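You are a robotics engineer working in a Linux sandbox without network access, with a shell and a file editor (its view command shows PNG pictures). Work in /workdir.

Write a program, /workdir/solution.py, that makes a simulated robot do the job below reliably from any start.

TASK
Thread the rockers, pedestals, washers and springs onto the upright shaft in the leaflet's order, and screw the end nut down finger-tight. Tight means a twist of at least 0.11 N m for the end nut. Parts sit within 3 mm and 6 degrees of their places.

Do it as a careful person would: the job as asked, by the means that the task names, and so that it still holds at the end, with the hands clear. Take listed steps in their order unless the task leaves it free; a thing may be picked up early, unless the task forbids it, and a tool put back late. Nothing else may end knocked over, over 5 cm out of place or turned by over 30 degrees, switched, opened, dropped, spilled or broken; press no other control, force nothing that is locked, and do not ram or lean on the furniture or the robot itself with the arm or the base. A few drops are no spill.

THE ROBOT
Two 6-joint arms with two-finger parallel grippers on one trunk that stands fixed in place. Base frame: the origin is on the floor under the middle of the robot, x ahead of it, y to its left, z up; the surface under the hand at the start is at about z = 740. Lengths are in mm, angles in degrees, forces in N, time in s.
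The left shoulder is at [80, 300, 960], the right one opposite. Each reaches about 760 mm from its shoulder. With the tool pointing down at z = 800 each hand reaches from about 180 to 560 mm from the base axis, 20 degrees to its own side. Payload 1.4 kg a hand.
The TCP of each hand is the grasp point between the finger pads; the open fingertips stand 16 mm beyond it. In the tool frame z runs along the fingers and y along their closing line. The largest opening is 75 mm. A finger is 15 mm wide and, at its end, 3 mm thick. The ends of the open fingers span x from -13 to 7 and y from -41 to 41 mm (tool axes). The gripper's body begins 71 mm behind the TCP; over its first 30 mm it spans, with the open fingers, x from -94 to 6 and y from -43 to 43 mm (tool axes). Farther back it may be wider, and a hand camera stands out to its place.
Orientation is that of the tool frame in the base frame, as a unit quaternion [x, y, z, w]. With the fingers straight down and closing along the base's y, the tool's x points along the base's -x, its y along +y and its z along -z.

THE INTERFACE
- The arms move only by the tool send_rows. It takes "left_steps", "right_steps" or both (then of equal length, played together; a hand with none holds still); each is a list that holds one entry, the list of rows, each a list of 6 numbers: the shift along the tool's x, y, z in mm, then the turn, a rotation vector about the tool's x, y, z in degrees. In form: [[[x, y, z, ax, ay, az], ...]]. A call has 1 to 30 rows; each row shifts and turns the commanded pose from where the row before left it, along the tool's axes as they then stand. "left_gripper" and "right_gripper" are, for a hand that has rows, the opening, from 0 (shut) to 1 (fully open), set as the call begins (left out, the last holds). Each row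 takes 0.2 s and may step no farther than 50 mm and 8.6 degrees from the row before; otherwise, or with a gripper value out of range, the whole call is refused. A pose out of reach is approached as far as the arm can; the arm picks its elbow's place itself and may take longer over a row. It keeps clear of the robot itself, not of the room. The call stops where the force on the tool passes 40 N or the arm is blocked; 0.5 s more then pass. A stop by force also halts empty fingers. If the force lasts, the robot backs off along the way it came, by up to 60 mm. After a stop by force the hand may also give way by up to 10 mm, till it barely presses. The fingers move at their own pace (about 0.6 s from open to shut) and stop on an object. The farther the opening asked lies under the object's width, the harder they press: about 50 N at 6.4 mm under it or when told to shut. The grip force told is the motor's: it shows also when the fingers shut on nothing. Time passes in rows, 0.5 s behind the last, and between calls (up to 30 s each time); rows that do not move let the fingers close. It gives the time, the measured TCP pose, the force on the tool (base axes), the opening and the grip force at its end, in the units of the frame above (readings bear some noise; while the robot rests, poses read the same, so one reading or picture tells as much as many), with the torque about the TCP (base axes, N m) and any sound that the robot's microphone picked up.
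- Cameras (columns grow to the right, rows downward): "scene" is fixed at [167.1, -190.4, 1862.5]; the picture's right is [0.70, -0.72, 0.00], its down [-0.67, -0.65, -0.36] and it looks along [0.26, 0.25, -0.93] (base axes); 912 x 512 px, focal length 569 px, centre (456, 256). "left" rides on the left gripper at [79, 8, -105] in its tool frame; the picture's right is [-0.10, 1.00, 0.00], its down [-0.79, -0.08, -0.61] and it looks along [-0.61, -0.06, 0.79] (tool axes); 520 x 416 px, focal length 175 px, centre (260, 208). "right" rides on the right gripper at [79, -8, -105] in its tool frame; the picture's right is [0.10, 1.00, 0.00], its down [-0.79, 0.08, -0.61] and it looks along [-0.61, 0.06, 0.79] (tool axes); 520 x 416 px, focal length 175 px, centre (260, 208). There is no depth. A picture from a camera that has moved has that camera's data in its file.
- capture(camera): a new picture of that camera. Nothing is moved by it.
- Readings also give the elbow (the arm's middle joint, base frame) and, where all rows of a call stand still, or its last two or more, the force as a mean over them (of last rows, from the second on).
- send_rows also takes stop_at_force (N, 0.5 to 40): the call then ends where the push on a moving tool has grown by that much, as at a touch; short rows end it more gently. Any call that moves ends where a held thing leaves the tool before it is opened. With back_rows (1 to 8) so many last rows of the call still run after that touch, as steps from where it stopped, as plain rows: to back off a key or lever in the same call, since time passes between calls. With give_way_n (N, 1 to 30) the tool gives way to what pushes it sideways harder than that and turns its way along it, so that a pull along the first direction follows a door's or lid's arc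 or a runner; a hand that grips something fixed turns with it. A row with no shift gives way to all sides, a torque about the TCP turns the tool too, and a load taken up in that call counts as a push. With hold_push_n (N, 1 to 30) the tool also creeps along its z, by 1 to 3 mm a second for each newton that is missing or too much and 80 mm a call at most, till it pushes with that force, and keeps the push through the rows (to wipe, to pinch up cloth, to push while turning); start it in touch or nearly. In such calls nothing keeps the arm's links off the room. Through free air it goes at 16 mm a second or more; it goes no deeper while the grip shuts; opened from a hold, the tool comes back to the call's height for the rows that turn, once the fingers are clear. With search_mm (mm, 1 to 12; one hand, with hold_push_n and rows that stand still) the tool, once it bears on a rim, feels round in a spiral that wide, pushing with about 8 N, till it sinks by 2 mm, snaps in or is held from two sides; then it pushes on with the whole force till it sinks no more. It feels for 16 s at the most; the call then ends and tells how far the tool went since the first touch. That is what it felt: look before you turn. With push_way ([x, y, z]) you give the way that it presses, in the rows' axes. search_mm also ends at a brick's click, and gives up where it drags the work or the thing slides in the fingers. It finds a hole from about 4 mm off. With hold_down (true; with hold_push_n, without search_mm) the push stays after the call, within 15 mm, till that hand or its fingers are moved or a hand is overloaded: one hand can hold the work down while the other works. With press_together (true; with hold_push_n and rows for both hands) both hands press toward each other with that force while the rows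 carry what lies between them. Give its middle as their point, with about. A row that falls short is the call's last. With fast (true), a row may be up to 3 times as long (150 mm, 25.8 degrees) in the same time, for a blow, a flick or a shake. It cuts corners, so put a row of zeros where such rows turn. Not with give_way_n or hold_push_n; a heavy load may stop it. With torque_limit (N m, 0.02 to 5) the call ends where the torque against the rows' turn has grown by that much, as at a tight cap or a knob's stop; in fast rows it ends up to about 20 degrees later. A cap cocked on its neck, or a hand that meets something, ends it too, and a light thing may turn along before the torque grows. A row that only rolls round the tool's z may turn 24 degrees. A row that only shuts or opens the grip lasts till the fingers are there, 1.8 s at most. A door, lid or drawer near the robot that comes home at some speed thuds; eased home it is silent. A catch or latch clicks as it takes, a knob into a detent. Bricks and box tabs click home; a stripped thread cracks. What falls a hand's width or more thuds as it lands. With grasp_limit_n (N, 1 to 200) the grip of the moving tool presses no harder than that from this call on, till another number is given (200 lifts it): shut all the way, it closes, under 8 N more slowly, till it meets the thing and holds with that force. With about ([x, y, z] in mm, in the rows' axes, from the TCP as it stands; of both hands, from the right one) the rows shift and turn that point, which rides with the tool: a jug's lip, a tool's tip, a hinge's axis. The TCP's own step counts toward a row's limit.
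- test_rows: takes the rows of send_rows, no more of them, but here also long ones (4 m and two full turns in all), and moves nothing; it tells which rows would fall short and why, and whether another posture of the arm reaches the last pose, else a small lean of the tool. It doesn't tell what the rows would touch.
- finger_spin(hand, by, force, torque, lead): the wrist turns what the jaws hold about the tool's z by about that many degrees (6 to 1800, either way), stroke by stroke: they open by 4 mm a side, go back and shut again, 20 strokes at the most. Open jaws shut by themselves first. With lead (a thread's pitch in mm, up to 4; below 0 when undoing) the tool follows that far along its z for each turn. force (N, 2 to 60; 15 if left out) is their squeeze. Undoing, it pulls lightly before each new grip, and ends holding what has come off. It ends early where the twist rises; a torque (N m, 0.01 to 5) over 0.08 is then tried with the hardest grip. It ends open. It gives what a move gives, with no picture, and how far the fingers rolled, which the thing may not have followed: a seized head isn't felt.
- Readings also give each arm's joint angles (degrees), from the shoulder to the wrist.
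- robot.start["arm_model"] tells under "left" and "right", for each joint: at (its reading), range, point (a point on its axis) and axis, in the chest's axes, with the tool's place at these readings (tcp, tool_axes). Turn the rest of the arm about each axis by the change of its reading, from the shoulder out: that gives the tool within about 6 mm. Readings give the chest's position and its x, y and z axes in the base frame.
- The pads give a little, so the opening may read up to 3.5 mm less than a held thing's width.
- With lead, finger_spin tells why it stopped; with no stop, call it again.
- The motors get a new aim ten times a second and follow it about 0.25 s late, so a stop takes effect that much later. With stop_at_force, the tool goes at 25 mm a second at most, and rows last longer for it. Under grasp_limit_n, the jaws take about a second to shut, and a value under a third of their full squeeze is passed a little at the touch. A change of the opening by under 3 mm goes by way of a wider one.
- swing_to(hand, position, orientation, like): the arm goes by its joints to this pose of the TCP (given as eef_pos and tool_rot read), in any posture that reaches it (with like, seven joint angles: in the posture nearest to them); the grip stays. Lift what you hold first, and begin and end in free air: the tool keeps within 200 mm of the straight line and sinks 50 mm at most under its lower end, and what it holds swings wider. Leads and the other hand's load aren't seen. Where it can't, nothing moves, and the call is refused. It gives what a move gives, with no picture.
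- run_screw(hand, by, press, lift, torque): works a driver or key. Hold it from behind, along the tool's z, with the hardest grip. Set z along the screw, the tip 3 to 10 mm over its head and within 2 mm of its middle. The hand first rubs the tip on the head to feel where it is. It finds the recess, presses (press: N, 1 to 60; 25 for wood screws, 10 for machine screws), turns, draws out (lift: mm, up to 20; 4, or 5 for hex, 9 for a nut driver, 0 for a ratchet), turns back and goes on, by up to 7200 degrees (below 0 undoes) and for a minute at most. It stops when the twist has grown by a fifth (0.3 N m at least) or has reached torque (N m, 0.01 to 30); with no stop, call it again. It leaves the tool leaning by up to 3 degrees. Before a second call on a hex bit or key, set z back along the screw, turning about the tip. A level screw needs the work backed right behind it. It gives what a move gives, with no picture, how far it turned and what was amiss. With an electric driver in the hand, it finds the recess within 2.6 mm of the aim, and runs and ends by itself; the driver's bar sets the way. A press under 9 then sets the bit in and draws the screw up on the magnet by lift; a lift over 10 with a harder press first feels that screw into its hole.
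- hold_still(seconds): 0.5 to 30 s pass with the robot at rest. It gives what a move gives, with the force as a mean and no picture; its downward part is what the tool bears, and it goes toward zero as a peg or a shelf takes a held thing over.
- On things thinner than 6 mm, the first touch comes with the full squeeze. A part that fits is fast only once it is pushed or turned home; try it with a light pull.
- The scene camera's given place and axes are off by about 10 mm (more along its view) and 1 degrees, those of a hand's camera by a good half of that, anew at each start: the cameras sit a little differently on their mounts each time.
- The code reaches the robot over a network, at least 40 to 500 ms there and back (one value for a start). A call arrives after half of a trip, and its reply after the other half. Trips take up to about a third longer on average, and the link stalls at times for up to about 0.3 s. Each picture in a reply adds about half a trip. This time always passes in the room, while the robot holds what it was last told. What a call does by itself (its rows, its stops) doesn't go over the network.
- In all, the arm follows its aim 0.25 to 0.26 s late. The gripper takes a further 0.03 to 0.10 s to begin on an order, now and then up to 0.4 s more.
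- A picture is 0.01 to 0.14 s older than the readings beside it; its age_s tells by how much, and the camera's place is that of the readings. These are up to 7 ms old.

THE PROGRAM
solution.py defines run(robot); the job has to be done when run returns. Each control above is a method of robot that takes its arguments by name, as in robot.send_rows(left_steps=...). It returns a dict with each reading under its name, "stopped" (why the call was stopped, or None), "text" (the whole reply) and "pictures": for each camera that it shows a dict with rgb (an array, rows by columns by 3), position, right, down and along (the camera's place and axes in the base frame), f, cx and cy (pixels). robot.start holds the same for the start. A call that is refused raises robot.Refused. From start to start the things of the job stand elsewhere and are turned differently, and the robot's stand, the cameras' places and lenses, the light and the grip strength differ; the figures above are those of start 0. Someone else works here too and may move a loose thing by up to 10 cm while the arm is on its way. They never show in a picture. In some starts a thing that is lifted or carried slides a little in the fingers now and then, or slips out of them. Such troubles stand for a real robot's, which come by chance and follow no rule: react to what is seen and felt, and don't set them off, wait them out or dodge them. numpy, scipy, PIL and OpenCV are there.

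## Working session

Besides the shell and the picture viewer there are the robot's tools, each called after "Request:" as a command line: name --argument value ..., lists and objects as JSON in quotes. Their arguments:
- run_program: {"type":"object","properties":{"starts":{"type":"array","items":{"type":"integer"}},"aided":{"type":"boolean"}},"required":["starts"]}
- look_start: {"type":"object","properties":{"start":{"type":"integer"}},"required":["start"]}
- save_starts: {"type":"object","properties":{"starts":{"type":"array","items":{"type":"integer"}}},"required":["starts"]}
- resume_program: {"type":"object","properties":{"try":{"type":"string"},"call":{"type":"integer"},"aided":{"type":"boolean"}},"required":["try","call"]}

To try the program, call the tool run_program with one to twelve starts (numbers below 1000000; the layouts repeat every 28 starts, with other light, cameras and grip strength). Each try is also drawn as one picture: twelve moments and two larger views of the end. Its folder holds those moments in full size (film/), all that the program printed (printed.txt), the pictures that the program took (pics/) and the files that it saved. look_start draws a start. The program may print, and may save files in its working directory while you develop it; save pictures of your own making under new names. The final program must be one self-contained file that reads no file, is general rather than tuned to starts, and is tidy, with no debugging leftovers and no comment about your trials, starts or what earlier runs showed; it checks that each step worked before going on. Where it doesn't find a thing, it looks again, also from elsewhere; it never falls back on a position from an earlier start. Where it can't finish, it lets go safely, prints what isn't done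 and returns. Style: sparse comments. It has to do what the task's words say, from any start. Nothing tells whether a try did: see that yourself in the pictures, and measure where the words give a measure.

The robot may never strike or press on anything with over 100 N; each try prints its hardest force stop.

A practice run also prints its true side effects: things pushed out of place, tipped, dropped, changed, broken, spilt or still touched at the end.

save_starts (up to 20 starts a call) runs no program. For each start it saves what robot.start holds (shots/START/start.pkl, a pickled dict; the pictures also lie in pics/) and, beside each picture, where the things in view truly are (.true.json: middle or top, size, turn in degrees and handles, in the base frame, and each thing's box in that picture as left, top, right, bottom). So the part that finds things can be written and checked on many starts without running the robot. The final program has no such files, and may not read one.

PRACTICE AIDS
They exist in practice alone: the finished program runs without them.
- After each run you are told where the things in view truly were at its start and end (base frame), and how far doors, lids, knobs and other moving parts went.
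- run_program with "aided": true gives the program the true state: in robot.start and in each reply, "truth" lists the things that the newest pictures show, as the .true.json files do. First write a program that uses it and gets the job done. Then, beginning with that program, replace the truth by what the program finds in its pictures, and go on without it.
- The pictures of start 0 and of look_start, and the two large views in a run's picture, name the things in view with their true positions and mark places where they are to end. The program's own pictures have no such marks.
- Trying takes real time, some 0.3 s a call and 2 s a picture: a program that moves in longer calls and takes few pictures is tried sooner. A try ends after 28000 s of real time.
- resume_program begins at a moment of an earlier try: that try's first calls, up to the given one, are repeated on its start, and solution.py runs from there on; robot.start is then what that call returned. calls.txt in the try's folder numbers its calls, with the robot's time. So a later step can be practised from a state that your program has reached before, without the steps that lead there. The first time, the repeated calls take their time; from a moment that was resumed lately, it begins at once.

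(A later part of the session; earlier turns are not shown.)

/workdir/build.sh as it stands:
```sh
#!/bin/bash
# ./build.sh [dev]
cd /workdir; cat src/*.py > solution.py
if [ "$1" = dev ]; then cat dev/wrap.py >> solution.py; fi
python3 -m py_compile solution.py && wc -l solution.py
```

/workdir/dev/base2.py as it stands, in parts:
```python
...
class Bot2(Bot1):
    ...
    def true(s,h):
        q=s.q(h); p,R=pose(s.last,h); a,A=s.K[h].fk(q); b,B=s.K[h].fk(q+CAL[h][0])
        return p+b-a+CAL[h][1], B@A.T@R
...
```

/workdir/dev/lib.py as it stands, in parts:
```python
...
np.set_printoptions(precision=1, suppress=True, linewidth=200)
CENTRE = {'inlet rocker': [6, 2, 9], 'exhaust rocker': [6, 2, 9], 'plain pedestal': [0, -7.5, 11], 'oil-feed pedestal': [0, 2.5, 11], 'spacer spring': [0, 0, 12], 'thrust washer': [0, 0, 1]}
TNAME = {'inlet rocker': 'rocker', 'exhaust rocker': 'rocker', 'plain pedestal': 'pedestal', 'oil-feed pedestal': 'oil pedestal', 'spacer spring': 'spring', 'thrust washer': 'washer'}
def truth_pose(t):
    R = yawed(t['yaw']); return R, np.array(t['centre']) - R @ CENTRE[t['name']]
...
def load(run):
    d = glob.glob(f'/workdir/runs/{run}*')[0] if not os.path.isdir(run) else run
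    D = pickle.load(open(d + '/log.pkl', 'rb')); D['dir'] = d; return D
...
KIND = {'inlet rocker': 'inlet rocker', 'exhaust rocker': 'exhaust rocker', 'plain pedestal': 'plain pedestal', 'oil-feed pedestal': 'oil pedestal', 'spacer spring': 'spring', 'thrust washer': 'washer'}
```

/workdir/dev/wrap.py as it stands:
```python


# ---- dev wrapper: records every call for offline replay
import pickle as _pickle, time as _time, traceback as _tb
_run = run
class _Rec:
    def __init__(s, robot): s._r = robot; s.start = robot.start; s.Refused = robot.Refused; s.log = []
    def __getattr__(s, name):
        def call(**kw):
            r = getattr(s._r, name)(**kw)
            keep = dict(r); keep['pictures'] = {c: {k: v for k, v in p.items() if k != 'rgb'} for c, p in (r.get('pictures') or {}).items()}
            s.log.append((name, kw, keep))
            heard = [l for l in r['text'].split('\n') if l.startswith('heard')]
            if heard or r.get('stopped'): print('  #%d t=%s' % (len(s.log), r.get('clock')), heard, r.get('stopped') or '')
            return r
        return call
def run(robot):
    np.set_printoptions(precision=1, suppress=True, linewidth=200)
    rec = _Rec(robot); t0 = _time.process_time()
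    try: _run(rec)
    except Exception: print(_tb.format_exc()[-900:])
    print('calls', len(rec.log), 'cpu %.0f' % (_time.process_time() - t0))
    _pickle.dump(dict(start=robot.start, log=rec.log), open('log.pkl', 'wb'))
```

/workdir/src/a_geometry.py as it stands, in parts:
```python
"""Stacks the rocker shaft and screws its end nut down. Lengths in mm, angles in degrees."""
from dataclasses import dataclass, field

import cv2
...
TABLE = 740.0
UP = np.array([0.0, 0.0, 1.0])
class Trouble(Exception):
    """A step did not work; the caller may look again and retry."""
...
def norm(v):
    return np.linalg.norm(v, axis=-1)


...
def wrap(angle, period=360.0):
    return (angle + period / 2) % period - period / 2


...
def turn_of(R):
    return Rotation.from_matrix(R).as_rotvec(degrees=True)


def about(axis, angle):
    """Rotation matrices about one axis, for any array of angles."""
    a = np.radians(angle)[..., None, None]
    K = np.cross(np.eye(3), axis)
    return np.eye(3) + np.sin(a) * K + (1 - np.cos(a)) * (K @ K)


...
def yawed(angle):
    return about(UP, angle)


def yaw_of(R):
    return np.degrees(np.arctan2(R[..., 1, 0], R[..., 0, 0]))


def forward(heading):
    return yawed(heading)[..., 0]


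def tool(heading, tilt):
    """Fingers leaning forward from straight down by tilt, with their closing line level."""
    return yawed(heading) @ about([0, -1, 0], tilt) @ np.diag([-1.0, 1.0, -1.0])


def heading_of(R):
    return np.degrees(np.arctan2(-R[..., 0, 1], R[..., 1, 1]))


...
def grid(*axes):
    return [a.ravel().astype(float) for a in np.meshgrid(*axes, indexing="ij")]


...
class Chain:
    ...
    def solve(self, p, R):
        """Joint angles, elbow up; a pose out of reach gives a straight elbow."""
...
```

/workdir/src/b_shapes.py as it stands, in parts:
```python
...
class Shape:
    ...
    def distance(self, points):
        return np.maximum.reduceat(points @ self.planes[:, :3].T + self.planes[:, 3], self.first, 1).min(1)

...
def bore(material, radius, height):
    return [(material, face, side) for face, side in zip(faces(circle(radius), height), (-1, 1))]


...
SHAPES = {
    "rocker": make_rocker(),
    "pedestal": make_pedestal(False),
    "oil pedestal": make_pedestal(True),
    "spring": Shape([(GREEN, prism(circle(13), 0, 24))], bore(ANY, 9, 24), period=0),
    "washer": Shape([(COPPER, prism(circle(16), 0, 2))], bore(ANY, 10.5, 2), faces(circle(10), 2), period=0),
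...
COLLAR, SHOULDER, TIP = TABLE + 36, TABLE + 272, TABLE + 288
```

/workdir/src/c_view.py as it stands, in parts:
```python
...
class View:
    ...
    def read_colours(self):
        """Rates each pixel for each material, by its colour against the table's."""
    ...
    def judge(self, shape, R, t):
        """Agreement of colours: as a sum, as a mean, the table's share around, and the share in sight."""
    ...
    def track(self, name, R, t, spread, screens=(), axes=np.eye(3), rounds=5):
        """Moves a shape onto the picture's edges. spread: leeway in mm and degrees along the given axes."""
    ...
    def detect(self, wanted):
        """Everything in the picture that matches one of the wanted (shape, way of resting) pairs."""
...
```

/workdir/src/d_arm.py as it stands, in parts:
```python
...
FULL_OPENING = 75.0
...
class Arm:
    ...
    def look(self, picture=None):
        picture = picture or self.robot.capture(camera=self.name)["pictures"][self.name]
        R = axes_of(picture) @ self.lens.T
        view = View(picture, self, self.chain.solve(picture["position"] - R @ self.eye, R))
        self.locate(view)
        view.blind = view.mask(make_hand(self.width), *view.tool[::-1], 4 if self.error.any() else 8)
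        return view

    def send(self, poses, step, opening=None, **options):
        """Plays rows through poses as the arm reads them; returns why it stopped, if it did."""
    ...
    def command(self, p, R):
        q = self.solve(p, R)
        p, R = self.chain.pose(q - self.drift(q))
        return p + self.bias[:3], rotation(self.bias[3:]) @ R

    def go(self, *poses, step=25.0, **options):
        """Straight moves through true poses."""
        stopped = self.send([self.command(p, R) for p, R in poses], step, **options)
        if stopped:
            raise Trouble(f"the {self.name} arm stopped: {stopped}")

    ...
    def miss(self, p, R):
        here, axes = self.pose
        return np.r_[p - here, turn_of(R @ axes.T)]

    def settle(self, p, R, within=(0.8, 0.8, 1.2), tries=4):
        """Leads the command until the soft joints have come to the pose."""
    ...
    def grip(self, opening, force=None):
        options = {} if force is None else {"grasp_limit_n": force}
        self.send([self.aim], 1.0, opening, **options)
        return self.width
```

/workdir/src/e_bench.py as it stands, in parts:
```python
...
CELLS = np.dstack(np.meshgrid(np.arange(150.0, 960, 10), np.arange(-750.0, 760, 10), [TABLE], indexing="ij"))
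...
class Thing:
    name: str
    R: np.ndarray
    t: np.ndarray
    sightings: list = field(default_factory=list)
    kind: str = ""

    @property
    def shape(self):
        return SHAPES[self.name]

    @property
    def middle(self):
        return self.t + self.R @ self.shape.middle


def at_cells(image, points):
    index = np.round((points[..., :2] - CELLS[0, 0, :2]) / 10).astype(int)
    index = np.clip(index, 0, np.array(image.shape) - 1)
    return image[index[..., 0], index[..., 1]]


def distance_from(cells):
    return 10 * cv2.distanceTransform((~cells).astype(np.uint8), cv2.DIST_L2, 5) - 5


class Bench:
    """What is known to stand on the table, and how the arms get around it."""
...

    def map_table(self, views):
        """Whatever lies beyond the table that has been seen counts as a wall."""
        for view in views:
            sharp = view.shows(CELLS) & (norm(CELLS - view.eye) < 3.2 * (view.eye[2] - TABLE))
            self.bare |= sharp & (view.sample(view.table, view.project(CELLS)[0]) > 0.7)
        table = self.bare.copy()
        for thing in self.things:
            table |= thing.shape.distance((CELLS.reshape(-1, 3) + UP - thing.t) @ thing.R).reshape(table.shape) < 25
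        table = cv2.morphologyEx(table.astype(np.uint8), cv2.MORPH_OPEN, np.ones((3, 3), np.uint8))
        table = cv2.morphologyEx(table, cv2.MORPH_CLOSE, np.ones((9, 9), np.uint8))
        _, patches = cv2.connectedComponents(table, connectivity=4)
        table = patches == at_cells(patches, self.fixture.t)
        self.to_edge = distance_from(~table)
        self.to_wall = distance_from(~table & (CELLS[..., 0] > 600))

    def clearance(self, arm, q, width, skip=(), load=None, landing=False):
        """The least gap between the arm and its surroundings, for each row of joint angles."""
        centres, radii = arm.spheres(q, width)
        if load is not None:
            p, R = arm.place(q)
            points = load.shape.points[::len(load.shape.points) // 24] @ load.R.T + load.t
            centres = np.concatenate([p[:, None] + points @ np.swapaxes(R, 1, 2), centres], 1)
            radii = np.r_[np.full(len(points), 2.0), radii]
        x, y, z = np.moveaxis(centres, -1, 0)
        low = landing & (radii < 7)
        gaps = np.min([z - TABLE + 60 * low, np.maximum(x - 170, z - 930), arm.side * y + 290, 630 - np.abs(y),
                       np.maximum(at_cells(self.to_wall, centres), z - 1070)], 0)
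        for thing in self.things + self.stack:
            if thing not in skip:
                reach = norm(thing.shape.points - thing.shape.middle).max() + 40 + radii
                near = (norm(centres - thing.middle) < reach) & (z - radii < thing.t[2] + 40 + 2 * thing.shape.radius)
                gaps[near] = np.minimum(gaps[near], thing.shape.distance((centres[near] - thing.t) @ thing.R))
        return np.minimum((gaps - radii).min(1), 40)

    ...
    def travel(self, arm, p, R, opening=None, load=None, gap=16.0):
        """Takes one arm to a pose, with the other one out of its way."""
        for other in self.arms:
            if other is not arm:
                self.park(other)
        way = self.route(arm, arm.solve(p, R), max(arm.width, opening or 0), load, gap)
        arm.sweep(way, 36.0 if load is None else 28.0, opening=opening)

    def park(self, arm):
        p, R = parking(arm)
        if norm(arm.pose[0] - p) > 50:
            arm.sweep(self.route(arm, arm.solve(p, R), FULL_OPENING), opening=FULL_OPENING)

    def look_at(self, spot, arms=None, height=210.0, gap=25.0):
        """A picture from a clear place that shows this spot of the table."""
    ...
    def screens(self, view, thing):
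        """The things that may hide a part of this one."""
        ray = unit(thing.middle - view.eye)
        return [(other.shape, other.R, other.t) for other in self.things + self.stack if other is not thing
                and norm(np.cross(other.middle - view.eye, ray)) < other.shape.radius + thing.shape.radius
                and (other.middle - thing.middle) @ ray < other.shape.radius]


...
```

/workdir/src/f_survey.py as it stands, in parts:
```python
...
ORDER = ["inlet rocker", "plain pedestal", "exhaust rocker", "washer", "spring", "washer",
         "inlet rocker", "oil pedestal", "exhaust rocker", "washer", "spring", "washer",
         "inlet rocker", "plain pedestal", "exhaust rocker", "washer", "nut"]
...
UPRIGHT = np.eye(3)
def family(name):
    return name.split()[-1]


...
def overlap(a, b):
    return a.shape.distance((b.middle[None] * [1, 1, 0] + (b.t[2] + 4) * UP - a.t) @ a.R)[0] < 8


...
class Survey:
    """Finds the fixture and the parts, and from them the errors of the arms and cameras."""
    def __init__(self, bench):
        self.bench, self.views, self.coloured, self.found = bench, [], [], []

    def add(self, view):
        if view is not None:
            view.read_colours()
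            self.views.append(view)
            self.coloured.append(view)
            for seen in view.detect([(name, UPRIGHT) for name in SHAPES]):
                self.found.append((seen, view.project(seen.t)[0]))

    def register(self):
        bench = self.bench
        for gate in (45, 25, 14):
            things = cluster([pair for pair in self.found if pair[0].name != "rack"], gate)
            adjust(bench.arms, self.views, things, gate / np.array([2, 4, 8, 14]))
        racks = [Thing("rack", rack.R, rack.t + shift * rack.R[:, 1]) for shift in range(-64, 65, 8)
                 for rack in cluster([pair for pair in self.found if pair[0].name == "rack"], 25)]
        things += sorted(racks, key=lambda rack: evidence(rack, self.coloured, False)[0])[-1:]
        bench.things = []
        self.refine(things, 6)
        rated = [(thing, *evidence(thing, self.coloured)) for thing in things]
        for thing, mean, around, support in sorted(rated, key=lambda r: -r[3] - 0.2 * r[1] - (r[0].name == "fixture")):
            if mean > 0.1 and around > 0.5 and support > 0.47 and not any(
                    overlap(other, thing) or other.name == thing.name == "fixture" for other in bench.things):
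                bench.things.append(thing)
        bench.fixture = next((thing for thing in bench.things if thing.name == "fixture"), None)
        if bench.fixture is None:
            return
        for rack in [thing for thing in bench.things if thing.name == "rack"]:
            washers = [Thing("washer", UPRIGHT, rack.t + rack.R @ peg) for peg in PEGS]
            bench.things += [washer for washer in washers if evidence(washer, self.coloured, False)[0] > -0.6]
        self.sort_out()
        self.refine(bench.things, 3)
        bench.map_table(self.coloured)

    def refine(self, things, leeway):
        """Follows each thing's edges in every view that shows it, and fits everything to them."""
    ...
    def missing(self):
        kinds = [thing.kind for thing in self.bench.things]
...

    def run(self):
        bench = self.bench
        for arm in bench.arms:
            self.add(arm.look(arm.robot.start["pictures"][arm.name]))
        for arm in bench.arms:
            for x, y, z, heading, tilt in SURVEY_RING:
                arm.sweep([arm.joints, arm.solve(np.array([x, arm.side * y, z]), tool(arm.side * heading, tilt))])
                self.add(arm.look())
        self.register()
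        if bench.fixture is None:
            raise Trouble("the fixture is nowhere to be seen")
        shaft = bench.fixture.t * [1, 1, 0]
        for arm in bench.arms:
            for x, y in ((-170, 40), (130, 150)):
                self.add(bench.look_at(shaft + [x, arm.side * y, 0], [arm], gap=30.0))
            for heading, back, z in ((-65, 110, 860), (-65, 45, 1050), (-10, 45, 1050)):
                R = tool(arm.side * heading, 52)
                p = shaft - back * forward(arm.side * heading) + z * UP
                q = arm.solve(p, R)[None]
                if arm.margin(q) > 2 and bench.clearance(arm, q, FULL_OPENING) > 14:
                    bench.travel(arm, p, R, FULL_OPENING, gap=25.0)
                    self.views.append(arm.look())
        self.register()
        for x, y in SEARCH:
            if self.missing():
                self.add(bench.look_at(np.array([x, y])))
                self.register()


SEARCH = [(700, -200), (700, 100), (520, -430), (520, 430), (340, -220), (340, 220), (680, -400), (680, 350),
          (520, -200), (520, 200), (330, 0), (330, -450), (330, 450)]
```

```bash
cd /workdir; export OMP_NUM_THREADS=1; cat > src/g_plan.py <<'E'


# ---------------------------------------------------------------- grasps and plans

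HOVER = 75.0
LEANING = (44, 47, 50, 53)
STEEP = (0, 15, 30)
SHAFT_TILT = 57.0
SPARE_OPENING = 14.0


@dataclass(frozen=True)
class Grasp:
    """Where the pads meet a part, and the hand's heading, both in the part's frame."""
    centre: tuple
    heading: float
    width: float
    tips: float
    tilts: tuple = STEEP + LEANING
    threads: bool = True
    cost: float = 0.0

    def pose(self, t, yaw, tilt):
        """The tool's pose on a level part, with the fingertips as far over its underside as `tips` says."""
        heading, lean = yaw + self.heading, np.radians(tilt)
        rise = self.tips + np.maximum(14 * np.cos(lean) + 6 * np.sin(lean), 15 * np.cos(lean))
        p = t + yawed(yaw) @ [*self.centre, 0] + np.multiply.outer(rise, UP)
        return p - 0.11 * np.asarray(tilt)[..., None] * forward(heading), tool(heading, tilt)


def pedestal_grasps(length):
    grasps = [Grasp((0, -25.5), 90, 54, 4.5), Grasp((0, -25.5), 270, 54, 4.5, threads=False, cost=2),
              Grasp((0, -2), 270, 32, 4.5, threads=False), Grasp((0, -2), 90, 32, 4.5, (0, 15), False, 1)]
    if length < 60:
        grasps += [Grasp((0, -7.5), heading, length, 4.5, threads=False, cost=2) for heading in (0, 180)]
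    return grasps


GRASPS = {
    "rocker": [Grasp((0, 0), end + skew, 30, 3.8, cost=abs(skew) / 8) for end in (0, 180) for skew in range(-20, 21, 10)],
    "pedestal": pedestal_grasps(47),
    "oil pedestal": pedestal_grasps(67),
    "spring": [Grasp((0, 0), heading, 26, 4.5) for heading in range(-180, 180, 15)],
    "washer": [Grasp((0, 0), heading, 32, -4.6) for heading in range(-180, 180, 15)],
    "nut": [Grasp((0, 0), heading, 19, 5.6) for heading in range(-150, 180, 60)],
}


@dataclass
class Plan:
    score: float
    arm: Arm
    grasp: Grasp
    tilt: float
    goal: tuple = None


def best(plans):
    return max(plans, key=lambda plan: plan.score, default=None)


class Planner:
    """Chooses how to take a part: straight to the shaft, or first to a better place on the table."""

    def __init__(self, bench):
        self.bench = bench

    @property
    def target_yaw(self):
        return wrap(yaw_of(self.bench.fixture.R), 180) - 90

    def rate(self, arm, p, R, width, skip, lifts=(0, 25, HOVER)):
        """How comfortably the hand can come down to these poses; minus infinity where it can't."""
        joints = [arm.solve(p + lift * UP, R) for lift in lifts]
        margin = np.min([arm.margin(q) for q in joints], 0)
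        usable = margin > 2
        gap = np.zeros(len(p))
        if usable.any():
            gap[usable] = np.min([self.bench.clearance(arm, q[usable], width, skip, landing=True) for q in joints], 0)
        return np.where(usable & (gap > 2.5), np.minimum(margin, 16) + 1.5 * np.minimum(gap, 10) - 31, -np.inf)

    def shaft_heading(self, arm, name, grasp, tilt):
        """The hand's best heading at the shaft for this grasp, and its rating."""
        bench = self.bench
        if SHAPES[name].period == 360:
            yaws = np.array([self.target_yaw])
        else:
            yaws = arm.side * np.arange(-80.0, 21, 10) - grasp.heading
        t = np.broadcast_to(bench.fixture.t * [1, 1, 0], (len(yaws), 3))
        rating = np.min([self.rate(arm, *grasp.pose(t + z * UP, yaws, lean), grasp.width + SPARE_OPENING,
                                   [bench.fixture] + bench.stack + [x for x in bench.things if x.name == name], (0,))
                         for z, lean in ((TIP + 12, tilt), (bench.top + 2, max(tilt, SHAFT_TILT * (bench.top < 900))))], 0)
        return wrap(yaws[rating.argmax()] + grasp.heading), rating.max()

    def holds(self, thing, threading):
        """The ways to take a thing where it lies."""
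        plans = []
        for arm in self.bench.arms:
            for grasp in GRASPS[thing.name]:
                tilts = np.array(LEANING if threading else grasp.tilts, float)
                if grasp.threads or not threading:
                    p, R = grasp.pose(thing.t, np.full(len(tilts), yaw_of(thing.R)), tilts)
                    rating = self.rate(arm, p, R, grasp.width + SPARE_OPENING, [thing])
                    plans += [Plan(score - grasp.cost, arm, grasp, tilt)
                              for score, tilt in zip(rating, tilts) if score > -np.inf]
        return plans

    def direct(self, thing):
        plans, at_shaft = [], {}
        for plan in self.holds(thing, True):
            key = plan.arm, plan.tilt, plan.grasp if thing.shape.period == 360 else None
            if key not in at_shaft:
                at_shaft[key] = self.shaft_heading(plan.arm, thing.name, plan.grasp, plan.tilt)
            heading, rating = at_shaft[key]
            if rating > -np.inf:
                score = plan.score + 0.6 * rating - 0.6 * abs(plan.tilt - 50)
                plans.append(replace(plan, score=score, goal=heading))
        return best(plans)

    def room(self, thing, spots):
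        """How far these spots are from the table's edge and from all other things."""
        others = [other.shape.distance((spots + 5 * UP - other.t) @ other.R)
                  for other in self.bench.things if other is not thing]
        return np.min(others + [at_cells(self.bench.to_edge, spots) - 15], 0)

    def staging(self, thing):
        """Free places and turns on the table, rated by how well the part goes to the shaft from there."""
        x, y = grid(np.arange(320, 561, 40), np.arange(-360, 361, 40))
        spots = np.c_[x, y, np.full(len(x), TABLE)]
        spots = spots[self.room(thing, spots) > thing.shape.radius + 16]
        index, yaws = grid(np.arange(len(spots)), np.arange(0, max(thing.shape.period, 1), 15))
        places, scores = spots[index.astype(int)], np.full(len(yaws), -np.inf)
        for arm in self.bench.arms:
            for grasp in GRASPS[thing.name][::1 if thing.shape.period else 2]:
                rating = self.shaft_heading(arm, thing.name, grasp, 50)[1] if grasp.threads else -np.inf
                if rating > -np.inf:
                    here = self.rate(arm, *grasp.pose(places, yaws, 50), grasp.width + SPARE_OPENING, [thing], (0, HOVER))
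                    scores = np.maximum(scores, here + 0.6 * rating - grasp.cost)
        if np.isfinite(scores).any():
            off = np.abs(wrap(yaws[:, None] - np.unique(yaws[np.isfinite(scores)]))).min(1)
            scores = np.where(np.isfinite(scores), scores, -60 - off / 6 - norm(places[:, :2] - [400, 0]) / 15)
        return places, yaws, scores

    def restage(self, thing):
        holds = sorted(self.holds(thing, False), key=lambda plan: -plan.score)
        if not holds:
            return None
        places, yaws, scores = self.staging(thing)
        plans = []
        for plan in holds[:24]:
            p, R = plan.grasp.pose(places, yaws, plan.tilt)
            total = scores + self.rate(plan.arm, p, R, plan.grasp.width + SPARE_OPENING, [thing], (0, HOVER))
            total -= norm(places - thing.t) / 80
            if np.isfinite(total).any():
                i = total.argmax()
                plans.append(replace(plan, score=plan.score + total[i], goal=(places[i], yaws[i])))
        return best(plans)

    def drag(self, thing):
        """A pull along the table with the shut fingertips in the part's bore."""
        plans, others = [], [other for other in self.bench.things if other is not thing]
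        for arm, heading, veer in product(self.bench.arms, range(-90, 91, 15), (-30, 0, 30)):
            grasp = Grasp((0, 0), heading - yaw_of(thing.R), 0, thing.shape.height - 9)
            tilts = np.array([20.0, 35, 50, 56, 62])
            p, R = grasp.pose(thing.t, np.full(len(tilts), yaw_of(thing.R)), tilts)
            pull = -90 * forward(heading + veer)
            rating = np.minimum(self.rate(arm, p, R, 0, [thing], (0, 45)), self.rate(arm, p + pull, R, 0, [thing], (0, 45)))
            if rating.max() > -np.inf:
                swept = np.vstack([thing.shape.points @ thing.R.T + thing.t + pull * share for share in (0.3, 0.6, 1)])
                gap = min(other.shape.distance((swept - other.t) @ other.R).min() for other in others)
                if at_cells(self.bench.to_edge, thing.t + pull) > 60:
                    score = rating.max() + 2 * min(gap, 12) - abs(veer) / 10
                    plans.append(Plan(score, arm, grasp, tilts[rating.argmax()], pull))
        return best(plans)
E
python3 - <<'E'
s=open('src/a_geometry.py').read()
s=s.replace("from dataclasses import dataclass, field\n","from dataclasses import dataclass, field, replace\nfrom itertools import product\n")
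open('src/a_geometry.py','w').write(s)
s=open('src/e_bench.py').read()
s=s.replace('''    def map_table(self''','''    @property
    def top(self):
        return COLLAR + sum(part.shape.height for part in self.stack)

    def map_table(self''')
s=s.replace("reach = norm(thing.shape.points - thing.shape.middle).max() + 40 + radii\n                near = (norm(centres - thing.middle) < reach) & (z - radii < thing.t[2] + 40 + 2 * thing.shape.radius)","near = norm(centres - thing.middle) < thing.shape.radius + 40 + radii\n                near &= z - radii < (thing.shape.points @ thing.R[2]).max() + thing.t[2] + 40")
open('src/e_bench.py','w').write(s)
E
cat > dev/pl.py <<'E'
exec(open('/workdir/dev/lib.py').read())
class Fake:
    def __init__(s, st): s.start = st
def setup(s):
    st = pickle.load(open(f'/workdir/shots/{s}/start.pkl', 'rb')); bench = Bench(Fake(st)); T = {}
    for f in glob.glob(f'/workdir/shots/{s}/pics/*.true.json'):
        for t in json.load(open(f))['things']: T[(t['name'], tuple(t['centre']))] = t
    for t in T.values():
        if t['name'] in CENTRE:
            R, p = truth_pose(t); bench.things.append(Thing(TNAME[t['name']], R if SHAPES[TNAME[t['name']]].period else UPRIGHT, p, kind=KIND[t['name']]))
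    W = np.array([x.t for x in bench.things if x.name == 'washer']); c = np.array([np.median(W[:, 0]), W[:, 1].min() + 104, TABLE])
    bench.fixture = Thing('fixture', UPRIGHT, c + [25, 255, 0], kind='fixture'); bench.things += [bench.fixture, Thing('rack', UPRIGHT, c, kind='rack')]
    wall = (CELLS[..., 0] > bench.fixture.t[0] + 245) & (CELLS[..., 1] > bench.fixture.t[1] - 50)
    bench.to_wall = distance_from(wall); bench.to_edge = distance_from(wall | (CELLS[..., 0] < bench.fixture.t[0] - 235) | (np.abs(CELLS[..., 1]) > 560))
    return bench
if __name__ == '__main__':
  for s in eval(sys.argv[1]):
    bench = setup(s); pl = Planner(bench); out = []; t0 = time.time()
    for kind in ORDER[:-1]:
        word = ''
        for k in range(5):
            cands = [x for x in bench.things if x.kind == kind]
            if not cands: word += '?'; th = None; break
            P = [(pl.direct(x), x) for x in cands]; P = [x for x in P if x[0] and (x[0].score > -14 or k)]
            if P: p, th = max(P, key=lambda x: x[0].score); word += '%s%.0f' % (p.arm.name[0].upper(), -p.score); break
            P = [(pl.restage(x), x) for x in cands]; P = [x for x in P if x[0]]
            if P: p, th = max(P, key=lambda x: x[0].score); th.t, th.R = p.goal[0], yawed(p.goal[1]); word += '%s%.0f>' % (p.arm.name[0], -p.score); continue
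            P = [(pl.drag(x), x) for x in cands]; P = [x for x in P if x[0]]
            if P: p, th = max(P, key=lambda x: x[0].score); th.t = th.t + p.goal; word += 'd%.0f>' % -p.score; continue
            word += 'FAIL'; th = cands[0]; break
        out.append(word); name = TNAME.get(kind, {'oil pedestal': 'oil pedestal'}.get(kind, kind))
        if th: bench.things.remove(th)
        bench.stack.append(Thing(name, yawed(-90), np.r_[bench.fixture.t[:2], bench.top]))
    print(s, ' '.join(out), 't%.0f' % (time.time() - t0), flush=True)
E
(timeout 550 python3 dev/pl.py "range(0,28,2)" > /tmp/o1 2>&1 & timeout 550 python3 dev/pl.py "range(1,28,2)" > /tmp/o2 2>&1; wait); cat /tmp/o1 /tmp/o2
```

```text
0 l2>R1 r3>R-0 L1 R8 R-0 R8 l2>L1 d-21>d-24>d-24>r2>L-0 R5 R8 R-0 R8 l3>L1 l7>L-0 l1>L1 R8 t14
2 l3>L1 r1>L-0 L1 L8 L-0 L8 l2>L1 r3>L-0 L1 L8 R2 R8 l3>L1 r6>L-0 L2 R8 t10
4 L2 r0>L-0 L8 R8 R-0 R8 L5 l0>R-0 l3>L2 R8 R-0 R8 L2 d-22>L4 l3>L2 R8 t9
6 L2 L-0 L6 L8 L-0 L8 l3>L2 l2>L-0 L2 L8 L-0 L8 l26>L5 d-22>L8 l3>L2 R9 t8
8 L1 r0>R-0 L2 R8 R-0 R8 R3 d-24>d-24>r2>L-0 L1 R8 L-0 R8 l1>L1 r3>L-0 L1 R8 t7
10 L1 R-0 R2 L8 L-0 L8 L5 d-24>r3>L-0 l2>L1 R8 L-0 R8 L6 r3>R-0 r5>L1 R8 t9
12 L2 R2 L2 R8 L-0 R8 L2 d-24>r2>L-0 L10 L8 L-0 R8 l2>R1 r2>R-0 L5 R8 t9
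14 L1 L4 l1>R1 R8 R-0 R8 L1 d-24>R-0 l2>L1 R8 R3 R8 L1 r0>L-0 d-21>l4>R1 R8 t13
16 l3>L2 r3>L-0 l3>L2 R8 L-0 R8 l3>L2 L3 L4 R8 L-0 R8 d-11>R11 r5>L-0 l6>L2 L8 t12
18 L2 r3>L-0 L2 L8 L-0 L8 l2>L2 d-21>d-24>d-24>l1>L-0 L6 L8 L3 L8 r2>L2 r3>L-0 l3>L2 L8 t14
20 L13 R2 R13 L8 L-0 R8 l3>L2 L7 l3>L2 R8 R2 R8 r15>L2 r0>R-0 l3>L2 R8 t13
22 L10 R7 L5 R8 R-0 R8 l1>R1 L6 l1>L1 R8 R-0 R8 l2>L1 l0>L-0 l2>L1 R8 t16
24 R6 R10 l3>R2 R8 R-0 R8 l3>R2 R2 l3>R2 R8 R-0 R8 d-21>R12 r5>R-0 l3>R2 R8 t14
26 l1>L1 r4>L-0 L3 L8 R-0 L8 l1>L1 r0>R-0 R11 L8 L-0 R8 d-24>l2>L1 r9>R-0 l2>R1 R8 t12
1 R1 r4>L-0 L5 R8 R-0 R8 L2 r0>L-0 l1>R1 R8 L-0 L8 l4>R1 r12>R-0 d-17>l2>R1 R8 t10
3 d-24>d-24>d-24>d-24>d-24> R5 d-24>d-24>d-24>d-24>d-24> R8 R-0 R8 d-24>d-24>d-24>d-24>d-24> d-17>d-21>d-11>d-11>d-11> d-24>d-24>d-24>d-21>d-24> R8 L-0 R8 d-22>d-24>d-22>d-24>d-22> r1>L1 d-24>d-23>d-24>d-23>d-24> R8 t66
5 d-24>d-24>d-24>d-24>d-24> R8 d-24>d-24>d-24>d-24>d-21> R8 R-0 R8 d-24>d-24>d-24>d-24>d-24> r20>R7 d-21>d-21>d-24>d-24>d-24> R8 R-0 R8 d-22>d-24>d-22>d-24>d-22> r0>R-0 d-19>d-21>d-19>d-21>d-19> R8 t80
7 R7 R8 L3 R8 L-0 R8 l1>R1 R8 L9 R8 L-0 R8 r3>L2 FAIL l1>L1 R8 t11
9 R2 R4 L2 R8 L-0 R8 l3>L2 l0>R-0 R2 R8 R-0 R8 l4>L2 r5>R-0 l3>L2 R8 t8
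11 R1 R-0 R1 R8 R-0 R8 L5 r0>R-0 L5 R8 L-0 R8 l1>R1 R7 l1>L1 R8 t8
13 L2 L-0 l3>L2 L8 R7 L8 L4 r2>L-0 l3>L2 L8 r1>L-0 L8 l4>L2 r2>L-0 d-24>l5>L2 R9 t13
15 L2 R-0 l1>L1 R8 R2 R8 L1 L6 l2>L1 R8 R-0 R8 L8 l0>R-0 r5>L1 R8 t13
17 l3>L2 r2>L-0 L2 L8 L-0 L8 l4>L2 FAIL L5 L8 L-0 L8 d-24>r3>L2 r3>L-0 l4>L2 R9 t14
19 L11 R-0 L2 R8 L-0 R8 l3>L2 L-0 L2 L8 R-0 R8 l3>L2 r0>L-0 l3>L2 R8 t11
21 r1>R1 R5 L1 R8 R-0 R8 l1>L1 R-0 L1 R8 R-0 R8 l2>R1 d-24>d-24>R6 l1>R1 R8 t16
23 L1 r0>L-0 l1>L1 L8 L-0 L8 L1 r5>L-0 l1>L1 R8 R-0 R8 R1 r0>R-0 l3>L1 R8 t13
25 L7 l3>L-0 L2 L8 L-0 L8 l3>L2 d-24>r5>L-0 L6 L8 R7 L8 l3>L2 r14>L6 l3>L2 R9 t11
27 d-24>d-24>d-24>d-24>d-24> R5 d-24>d-24>d-24>d-21>d-24> R8 L-0 R8 d-24>d-24>d-24>d-21>d-24> r10>L1 d-21>d-24>d-24>d-24>d-24> R8 R3 R8 d-21>d-24>d-21>d-24>d-21> FAIL d-24>d-23>d-24>d-23>d-24> R8 t85
```

```bash
cd /workdir; for r in 010 011; do awk '/^def run/,0' runs/${r}_start1/solution.py | cut -c1-230; done; tail -22 runs/011_start1/printed.txt | cut -c1-200
```

```text
def run(robot):
    b=Bot2(robot); S=np.array([470.,5,0]); Z=np.array([0,0,1.])
    b.to('left',[400,200,1000],tool(-40,50)); b.to('left',S-60*Rz(-50)[:,0]+Z*1035,tool(-50,50))
    h='right'; N=np.array([495.,-435.3,740]); R=tool(7.5,48); f=Rz(7.5)[:,0]
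    p=N-5*f+Z*18
    b.to(h,p+Z*90,R,grip=.5); b.to(h,p+Z*20,R,fine=2); b.to(h,p,R,keep=True,fine=3,step=10); b.say(h,'at')
    b.still(h,6,grip=0); b.say(h,'shut'); b.cap(h,'shut')
    pt,Rt=b.true(h); off=Rt.T@(N-pt); off[1]=0; rel=Rt.T; print('off',off)
    def at(head,z):
        R=Rz(head-7.5)@Rt; return S+Z*z-R@off,R
    b.to(h,p+Z*80,R); b.to(h,[400,-200,1050],tool(40,48))
    b.to(h,*at(75,1045)); b.to(h,*at(75,1033),fine=4); b.say(h,'above'); b.cap(h,'above'); b.cap('left','above')
    for z in (1028,1024,1020):
        b.to(h,*at(75,z),keep=True); b.say(h,'down %d'%z)
    b.cap(h,'down'); b.cap('left','down')
    z=1021
    for k in range(5):
        b.path(h,[at(a,z) for a in (60,45,30,15)]); b.say(h,'turned')
        b.still(h,3,grip=.4); b.say(h,'open'); b.cap(h,'open%d'%k)
        b.path(h,[at(a,1026) for a in (15,30,45,60,75)]); b.say(h,'back'); b.cap('left','back%d'%k)
        b.still(h,4,grip=0); b.say(h,'shut')
    b.save()
def run(robot):
    b=Bot2(robot); S=np.array([470.,5,0]); Z=np.array([0,0,1.])
    b.to('left',[400,200,1000],tool(-40,50)); b.to('left',S-40*Rz(-60)[:,0]+Z*1020,tool(-60,50))
    b.to('left',S-60*Rz(-60)[:,0]+Z*1020,tool(-60,50))
    h='right'; N=np.array([495.,-435.3,740]); R=tool(7.5,48); f=Rz(7.5)[:,0]
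    p=N-5*f+Z*19.5
    b.to(h,p+Z*90,R,grip=.5); b.to(h,p+Z*20,R,fine=2); b.to(h,p,R,keep=True,fine=3,step=10); b.say(h,'at')
    b.still(h,6,grip=0); b.say(h,'shut'); b.cap(h,'shut')
    pt,Rt=b.true(h); off=Rt.T@(N-pt); off[1]=0; rel=Rt.T; print('off',off)
    def at(head,z):
        R=Rz(head-7.5)@Rt; return S+Z*z-R@off,R
    def say(tag):
        p,R=b.true(h); r=b.last; extra=[l for l in r['text'].split('\n') if not l.startswith(('left','right','chest','clock'))]
        print(tag,p+R@off-S,'hd %.1f'%np.degrees(np.arctan2(-R[0,1],R[1,1])),r[h+'_contact_force'],r[h+'_wrist_torque'],r[h+'_gripper_width'],r[h+'_gripper_force'],extra or '')
    b.to(h,p+Z*80,R); b.to(h,[400,-200,1050],tool(40,48))
    b.to(h,*at(75,1045))
    for a in (45,15): b.path(h,[at(a+15,1045),at(a,1045)]); say('free')
    b.path(h,[at(a,1045) for a in (30,45,60,75)]); say('free')
    b.to(h,*at(75,1033),fine=4); say('above'); b.cap('left','above')
    for z in (1026,1018):
        b.to(h,*at(75,z),keep=True); say('down %d'%z)
    b.cap('left','down')
    z=1021
    for k in range(48):
        for a in (45,15): b.path(h,[at(a+15,z),at(a,z)]); say('%d turn'%k)
        b.still(h,2,grip=.45)
        b.path(h,[at(a,z) for a in (30,45,60,75)])
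        if k%6==5: b.cap('left','back%d'%k)
        b.still(h,5,grip=0,grasp_limit_n=[30,15,8][k%3]); say('   shut')
        z=max(z-.25,1012)
    b.still(h,2,grip=.6); b.to(h,*at(75,1060)); b.cap('left','end')
    b.save()
   shut [  -0.1    1.3 1012.8] hd 75.0 [-0.4, -0.5, 0.5] [0.01, -0.02, 0.02] 18.6 13.1 
41 turn [   0.9    2.1 1012.8] hd 46.0 [-1.2, -0.3, -0.3] [0.02, 0.03, 0.21] 21.3 17.9 
41 turn [   2.     1.1 1013. ] hd 15.4 [0.6, -0.4, -0.3] [-0.01, 0.09, 0.1] 18.7 10.5 
   shut [  -0.4    0.5 1012.7] hd 75.2 [-3.1, -1.1, 0.5] [0.01, -0.07, -0.07] 18.9 6.9 
42 turn [   0.2    1.5 1012. ] hd 45.8 [-5.6, -4.5, 0.5] [0.02, -0.01, 0.15] 21.7 6.9 
42 turn [  -0.8    0.6 1012.6] hd 15.3 [-6.6, -7.4, -0.5] [0.13, 0.05, 0.13] 18.5 17.8 
   shut [   0.4    0.5 1013.4] hd 75.1 [-0.2, -0.2, -0.4] [0.0, -0.04, -0.12] 18.2 27.3 
43 turn [   4.1    3.9 1013. ] hd 46.6 [-2.9, -2.0, -0.9] [-0.01, -0.13, 0.22] 20.9 29.5 
43 turn [   0.8    0.9 1013.1] hd 15.4 [-1.1, -2.7, 0.0] [0.15, -0.04, 0.11] 18.3 28.0 
   shut [  -0.1    0.6 1012.9] hd 75.1 [-2.5, 0.5, -0.1] [-0.01, 0.02, -0.01] 18.7 12.5 
44 turn [  -1.     0.3 1012.9] hd 45.6 [2.1, 0.3, 1.0] [0.01, 0.08, 0.11] 21.0 16.5 
44 turn [   1.6    1.2 1013.4] hd 15.1 [0.3, -1.3, 0.3] [0.02, 0.1, 0.09] 18.7 10.9 
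   shut [   0.2    1.9 1013.2] hd 75.1 [0.9, 0.4, 0.8] [-0.04, 0.09, -0.04] 18.9 6.4 
45 turn [  -0.1    0.8 1012.3] hd 45.8 [-4.6, -3.5, 0.4] [0.01, -0.04, 0.1] 21.4 10.5 
45 turn [  -1.3   -0.6 1013.6] hd 15.5 [-0.5, -0.7, 0.3] [0.04, -0.04, -0.12] 18.8 5.4 
   shut [   0.3    0.7 1014.4] hd 74.9 [-1.7, -1.0, 0.1] [0.05, -0.08, -0.06] 18.2 26.9 
46 turn [   3.5    4.4 1014.7] hd 46.9 [4.4, 1.7, 1.1] [-0.02, 0.07, 0.31] 21.0 34.3 
46 turn [   0.1    0.8 1014.3] hd 15.5 [-0.3, 0.0, 1.4] [0.04, 0.02, 0.08] 18.0 28.2 
   shut [   0.1   -0.4 1013.5] hd 74.9 [2.1, 1.2, 1.3] [-0.12, 0.08, -0.04] 18.7 12.9 
47 turn [   1.3    2.6 1013.4] hd 45.9 [-0.9, -2.2, 0.4] [0.04, 0.04, 0.19] 21.0 18.1 
47 turn [   1.2    0.8 1013.5] hd 15.1 [0.5, -1.4, 0.7] [0.02, 0.0, 0.04] 18.7 12.4 
   shut [   0.3    0.6 1014.3] hd 75.2 [-1.7, -0.6, -0.1] [0.0, -0.09, 0.02] 19.0 6.4 
```

```bash
cd /workdir; export OMP_NUM_THREADS=1; python3 - <<'E'
s=open('src/g_plan.py').read()
a=s.index('    def shaft_heading'); b=s.index('    def holds')
s=s[:a]+'''    def at_shaft(self, arm, grasp, yaws, z, tilt):
        bench = self.bench
        p, R = grasp.pose(np.r_[bench.fixture.t[:2], z], yaws, tilt)
        return self.rate(arm, p, R, grasp.width + SPARE_OPENING, [bench.fixture] + bench.stack, (0,))

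    def shaft_yaws(self, arm, name, grasp, tilt):
        """A rating of this grasp at the shaft, and the part's best yaws over the tip and on the stack."""
        top = self.bench.top
        yaws = arm.side * np.arange(-85.0, 26, 5) - grasp.heading
        ends = np.full(len(yaws), self.target_yaw) if SHAPES[name].period == 360 else yaws
        rating = np.minimum(self.at_shaft(arm, grasp, yaws, TIP + 12, tilt),
                            self.at_shaft(arm, grasp, ends, top + 2, max(tilt, SHAFT_TILT * (top < 900))))
        turns = wrap(ends - yaws)
        rating = np.where(np.abs(turns) < 60, rating - np.abs(turns) / 8, -np.inf)
        i = rating.argmax()
        return rating[i], (ends[i] - turns[i], ends[i])

'''+s[b:]
s=s.replace('''self.shaft_heading(plan.arm, thing.name, plan.grasp, plan.tilt)
            heading, rating = at_shaft[key]''','''self.shaft_yaws(plan.arm, thing.name, plan.grasp, plan.tilt)[0]
            rating = at_shaft[key]''')
s=s.replace("replace(plan, score=score, goal=heading)","replace(plan, score=score)")
s=s.replace("self.shaft_heading(arm, thing.name, grasp, 50)[1]","self.shaft_yaws(arm, thing.name, grasp, 50)[0]")
s=s.replace("        return p - 0.11 * np.asarray(tilt)[..., None] * forward(heading), tool(heading, tilt)","        return p - 0.11 * np.asarray(tilt)[..., None] * forward(heading), tool(heading, tilt)")
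open('src/g_plan.py','w').write(s)
s=open('src/f_survey.py').read()
s=s.replace('''        for x, y in SEARCH:
            if self.missing():
                self.add(bench.look_at(np.array([x, y])))
                self.register()
''','''        for thing in self.doubtful():
            self.add(bench.look_at(thing.t))
        for spot in [None] + SEARCH:
            if spot and self.missing():
                self.add(bench.look_at(np.array(spot)))
            if len(self.views) > self.registered:
                self.register()
''')
s=s.replace('''    def run(self):''','''    def doubtful(self):
        return [thing for thing in self.bench.things if thing.name != "washer" and
                sum((250 / norm(thing.middle - seen.view.eye)) ** 2 for seen in thing.sightings) < 1]

    def run(self):''')
s=s.replace('''        bench = self.bench
        for gate in''','''        bench, self.registered = self.bench, len(self.views)
        for gate in''')
s=s.replace("self.bench, self.views, self.coloured, self.found = bench, [], [], []","self.bench, self.views, self.coloured, self.found, self.registered = bench, [], [], [], 0")
s=s.replace('''        self.refine(bench.things, 3)
''','''        self.refine(bench.things, 3)
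        bench.things = [thing for thing in bench.things if thing.sightings or thing.name in ("washer", "rack", "fixture")]
''')
open('src/f_survey.py','w').write(s)
E
cat > src/h_job.py <<'E'


# ---------------------------------------------------------------- the job

FIRM, LIGHT = 50.0, 9.0
PITCH = 1.5


def holding(load, R, t):
    """The tool's pose that gives the held part this pose."""
    axes = R @ load.R.T
    return t - axes @ load.t, axes


class Job:
    def __init__(self, robot):
        self.bench = Bench(robot)
        self.survey, self.planner = Survey(self.bench), Planner(self.bench)
        self.arm = self.load = None

    def on_axis(self, z):
        return np.r_[self.bench.fixture.t[:2], z]

    def hover(self, plan, thing, opening, height=HOVER):
        """Comes over a part, looks at it again and returns the grasp's pose."""
        arm = self.arm = plan.arm
        p, R = plan.grasp.pose(thing.t, yaw_of(thing.R), plan.tilt)
        self.bench.travel(arm, p + height * UP, R, opening)
        view = arm.look()
        view.read_colours()
        spin = 5.0 if thing.shape.period else 0.0
        seen = view.track(thing.name, thing.R, thing.t, [4, 4, 0.7, 0.4, 0.4, spin], self.bench.screens(view, thing))
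        if seen.support < 0.45 or view.judge(thing.shape, seen.R, seen.t)[1] < -0.1:
            self.bench.things.remove(thing)
            self.relocate(thing, view)
            raise Trouble(f"the {thing.kind} has moved")
        thing.R, thing.t = yawed(yaw_of(seen.R)), np.r_[seen.t[:2], thing.t[2]]
        return plan.grasp.pose(thing.t, yaw_of(thing.R), plan.tilt)

    def relocate(self, thing, view=None):
        """Looks for a part around its last place, and then all over the table."""
        bench = self.bench
        ring = [thing.t + 110 * forward(angle) for angle in range(0, 360, 90)]
        for spot in [None, thing.t] + ring + sorted(SEARCH, key=lambda spot: norm(spot - thing.t[:2])):
            view = view if spot is None else bench.look_at(np.array(spot))
            if view is None:
                continue
            view.read_colours()
            for seen in view.detect([(thing.name, UPRIGHT)]):
                found = Thing(thing.name, yawed(yaw_of(seen.R)), np.r_[seen.t[:2], TABLE], kind=thing.kind)
                if seen.support > 0.55 and not any(overlap(other, found) for other in bench.things):
                    bench.things.append(found)
                    return

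    def pick(self, plan, thing):
        arm, grasp = plan.arm, plan.grasp
        p, R = self.hover(plan, thing, grasp.width + SPARE_OPENING)
        arm.go((p + 25 * UP, R), (p + 12 * UP, R), (p + 4 * UP, R))
        arm.settle(p, R)
        width = arm.grip(0, FIRM)
        if not -3.5 < width - grasp.width < 1.5:
            arm.grip(grasp.width + SPARE_OPENING)
            arm.go((p + HOVER * UP, R))
            raise Trouble(f"the fingers read {width} mm on the {thing.kind}")
        here, axes = arm.pose
        squared = thing.shape.period and thing.name != "rocker"
        turn = yawed(heading_of(axes) - grasp.heading) if squared else thing.R
        centre = axes.T @ (thing.t + thing.R @ [*grasp.centre, 0] - here)
        centre[1] = (axes.T @ UP)[1] * (thing.t[2] - here[2])
        self.load = replace(thing, R=axes.T @ turn, t=centre - axes.T @ turn @ [*grasp.centre, 0])
        self.bench.things.remove(thing)
        arm.go((p + 10 * UP, R), (p + HOVER * UP, R))

    def put_down(self, plan, spot, yaw):
        arm, load = plan.arm, self.load
        p, R = holding(load, yawed(yaw), spot + UP)
        self.bench.travel(arm, p + HOVER * UP, R, load=load)
        arm.go((p + 25 * UP, R), (p + 12 * UP, R), (p + 4 * UP, R))
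        arm.settle(p, R, (2, 2, 1.5), 3)
        here, axes = arm.pose
        arm.grip(plan.grasp.width + SPARE_OPENING)
        self.bench.things.append(replace(load, R=yawed(yaw_of(axes @ load.R)), t=np.r_[(here + axes @ load.t)[:2], TABLE]))
        self.load = None
        arm.go((p + HOVER * UP, R))

    def drag(self, plan, thing):
        arm = plan.arm
        p, R = self.hover(plan, thing, 0, 45)
        p = p + (0.11 * plan.tilt - 14 * np.sin(np.radians(plan.tilt)) + 6) * forward(heading_of(R))
        arm.go((p + 14 * UP, R))
        arm.settle(p + 12 * UP, R, (1, 1, 2), 3)
        arm.go((p, R), (p + plan.goal, R), step=10)
        thing.t = thing.t + (arm.pose[0] - p) * [1, 1, 0]
        arm.go((p + plan.goal + HOVER * UP, R))
        self.bench.things.remove(thing)
        self.relocate(thing, arm.look())

    def check_load(self, arm):
        """Measures how the part sits in the fingers."""
        view, load = arm.look(), self.load
        p, R = view.tool
        spin = 2.5 if load.shape.period else 0.0
        seen = view.track(load.name, R @ load.R, p + R @ load.t, [1.5, 1, 3, 1, 4, spin], axes=yawed(heading_of(R)))
        if seen.support > 0.4:
            load.R, load.t = R.T @ seen.R, R.T @ (seen.t - p)
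        return seen.support

    def thread(self, plan):
        """Takes the held part over the tip and down the shaft, and leaves it on the stack."""
        arm, load, bench = plan.arm, self.load, self.bench
        first, last = self.planner.shaft_yaws(arm, load.name, plan.grasp, plan.tilt)[1]
        nut = load.name == "nut"

        def pose(z, yaw, pivot=0.0, shift=(0, 0)):
            p, R = holding(load, yawed(yaw), self.on_axis(z) + [*shift, 0])
            pads, lean = self.on_axis(z + 0.6 * load.shape.height), about(R[:, 1], -pivot)
            return pads + lean @ (p - pads), lean @ R

        p, R = pose(TIP + 12, first)
        bench.travel(arm, p - 60 * forward(heading_of(R)), R, load=load)
        self.check_load(arm)
        arm.go(pose(TIP + 12, first))
        arm.settle(*pose(TIP + 5, first), (0.8, 0.8, 2.5))
        through = TIP - 9 if nut else max(SHOULDER - 14, bench.top + 4)
        for radius in (0.0, 2.0, 3.5, 5.0):
            spiral = [pose(through, first, shift=radius * forward(angle)[:2]) for angle in range(0, 400, 45) if radius]
            arm.go(*spiral, pose(through, first), step=5)
            if arm.miss(*pose(through, first))[2] > (-5.5 if nut else -7):
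                break
        else:
            arm.go(pose(TIP + 12, first))
            raise Trouble(f"the {load.kind} doesn't go onto the shaft")
        if nut:
            end, pivot = through + 3, 0
        else:
            end = bench.top + (4.5 if load.name == "washer" else 2)
            turning = max(end + 2, SHOULDER - 60)
            pivot = SHAFT_TILT - plan.tilt if end < 900 and family(load.name) != "pedestal" else 0
            way = [pose(turning, yaw) for yaw in np.linspace(first, last, int(abs(last - first) / 6) + 2)]
            if pivot:
                arm.go(*way, step=15)
                arm.grip(0, LIGHT)
                way = [pose(turning - 6 * k, last, pivot * k / 4) for k in range(1, 5)]
            arm.go(*way, pose(end + 3, last, pivot), step=15)
            arm.settle(*pose(end, last, pivot), (1.5, 1.5, 1.5), 3)
        p, R = pose(end, last, pivot)
        arm.grip(plan.grasp.width + SPARE_OPENING, FIRM)
        placed = replace(load, R=yawed(last), t=self.on_axis(end if nut else bench.top))
        self.load = None
        arm.go((p + 22 * UP, R), (p + 30 * UP - 55 * forward(heading_of(R)), R))
        bench.stack.append(placed)
        return placed

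    def check_placed(self, arm, part):
        view = arm.look()
        spin = 4.0 if part.shape.period else 0.0
        seen = view.track(part.name, part.R, part.t, [1.5, 1.5, 3, 0.7, 0.7, spin], self.bench.screens(view, part))
        print(part.kind, "%.2f" % seen.support, seen.t - part.t, turn_of(seen.R @ part.R.T))
        return seen

    def screw(self, arm, nut):
        grasp, tilt = Grasp((0, 0), 0, 19, 5.6), 58
        middles = arm.side * np.arange(-70.0, 11, 5)
        rating = np.min([self.planner.at_shaft(arm, grasp, middles + turn, TIP - 6, tilt) for turn in (-30, 30)], 0)
        start = middles[rating.argmax()] + 30
        z = nut.t[2]

        def pose(heading):
            return grasp.pose(self.on_axis(z), heading, tilt)

        def arc(a, b):
            return [pose(heading) for heading in np.linspace(a, b, int(abs(a - b) / 8) + 2)[1:]]

        heading = start - (start - yaw_of(nut.R) - 30) % 60
        p, R = pose(heading)
        self.bench.travel(arm, p + 25 * UP - 50 * forward(heading), R, 34)
        arm.go((p + 25 * UP, R), (p + 3 * UP, R))
        for stroke in range(50):
            if stroke % 6 == 0:
                arm.settle(*pose(heading), (1.2, 1.2, 1.2), 3)
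                view = arm.look()
                seen = view.track("nut", yawed(heading + 30), self.on_axis(z), [1, 1, 3, 0.5, 0.5, 3])
                print("stroke", stroke, "%.2f" % seen.support, z, seen.t - self.on_axis(0), arm.miss(*pose(heading)))
            widths = [arm.grip(0, LIGHT)]
            for a, b in ((heading, start - 30), (start - 30, start - 60)) if heading > start - 30 else ((heading, start - 60),):
                arm.send([arm.command(*there) for there in arc(a, b)], 25)
                widths.append(arm.width)
            z = max(z - PITCH / 6, SHOULDER)
            heading = start
            arm.send([arm.aim] * 2 + [arm.command(*there) for there in arc(start - 60, start)], 25, 34)
            if max(widths) > 19.8:
                print("stroke", stroke, widths)
                if stroke > 25:
                    break
        widths = [arm.grip(0, 30)]
        for heading in np.arange(start - 6, start - 61, -6):
            arm.send([arm.command(*pose(heading))], 25)
            widths.append(arm.width)
            if arm.width > min(widths) + 1.5:
                break
        print("tight", widths)
        arm.grip(40, FIRM)
        p, R = pose(heading)
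        arm.go((p + 25 * UP, R), (p + 30 * UP - 60 * forward(heading), R))
        self.check_placed(arm, replace(nut, t=self.on_axis(SHOULDER)))

    def advance(self, kind, patient):
        """One move toward getting a part of this kind onto the shaft; True when it is there."""
        parts = [thing for thing in self.bench.things if thing.kind == kind]
        if not parts:
            raise Trouble(f"no {kind} is to be seen")
        for choose in (self.planner.direct, self.planner.restage, self.planner.drag):
            plans = [(plan, part) for part in parts if (plan := choose(part))]
            plan, part = max(plans, key=lambda pair: pair[0].score, default=(None, None))
            if plan is None or (choose == self.planner.direct and patient and plan.score < -16):
                continue
            print(choose.__name__, kind, part.t, plan.arm.name, plan.grasp.heading, plan.tilt, "%.0f" % plan.score)
            if choose == self.planner.drag:
                self.drag(plan, part)
                return False
            self.pick(plan, part)
            if choose == self.planner.restage:
                self.put_down(plan, *plan.goal)
                return False
            placed = self.thread(plan)
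            self.check_placed(plan.arm, placed)
            if kind == "nut":
                self.screw(plan.arm, placed)
            return True
        raise Trouble(f"the {kind} can't be reached")

    def recover(self):
        arm, load = self.arm, self.load
        if load is not None:
            self.load = None
            p, R = arm.pose
            arm.grip(FULL_OPENING)
            arm.go((p + 40 * UP - 50 * forward(heading_of(R)), R))
            self.relocate(replace(load, t=np.r_[p[:2], TABLE]))

    def run(self):
        self.survey.run()
        print("missing", self.survey.missing())
        for kind in ORDER:
            for attempt in range(7):
                try:
                    if self.advance(kind, attempt == 0):
                        break
                except Trouble as trouble:
                    print("trouble:", trouble)
                    self.recover()
            else:
                raise Trouble(f"the {kind} is not on the shaft")
        for arm in self.bench.arms:
            self.bench.park(arm)
E
cat > src/z_run.py <<'E'


def run(robot):
    Job(robot).run()
E
./build.sh dev; (timeout 550 python3 dev/pl.py "[3]" > /tmp/o1 2>&1 & timeout 550 python3 dev/pl.py "[5,1]" > /tmp/o2 2>&1; wait); cat /tmp/o1 /tmp/o2
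```

```text
1516 solution.py
3 L4 R0 L4 R8 R-0 R8 R4 d-17>d-21>d-11>d-11>d-11> l5>L4 R8 L-0 R8 l5>L5 r1>L0 d-24>l17>R11 R8 t9
5 R4 R6 R3 R8 R-0 R8 l3>R3 r8>L2 R13 R8 R-0 R8 l5>R4 r0>R-0 l5>R4 R8 t11
1 R0 r4>L-0 L4 R8 R-0 R8 L2 r0>L-0 R6 R8 L-0 L8 l4>R0 r12>R-0 d-17>l2>R0 R8 t9
```

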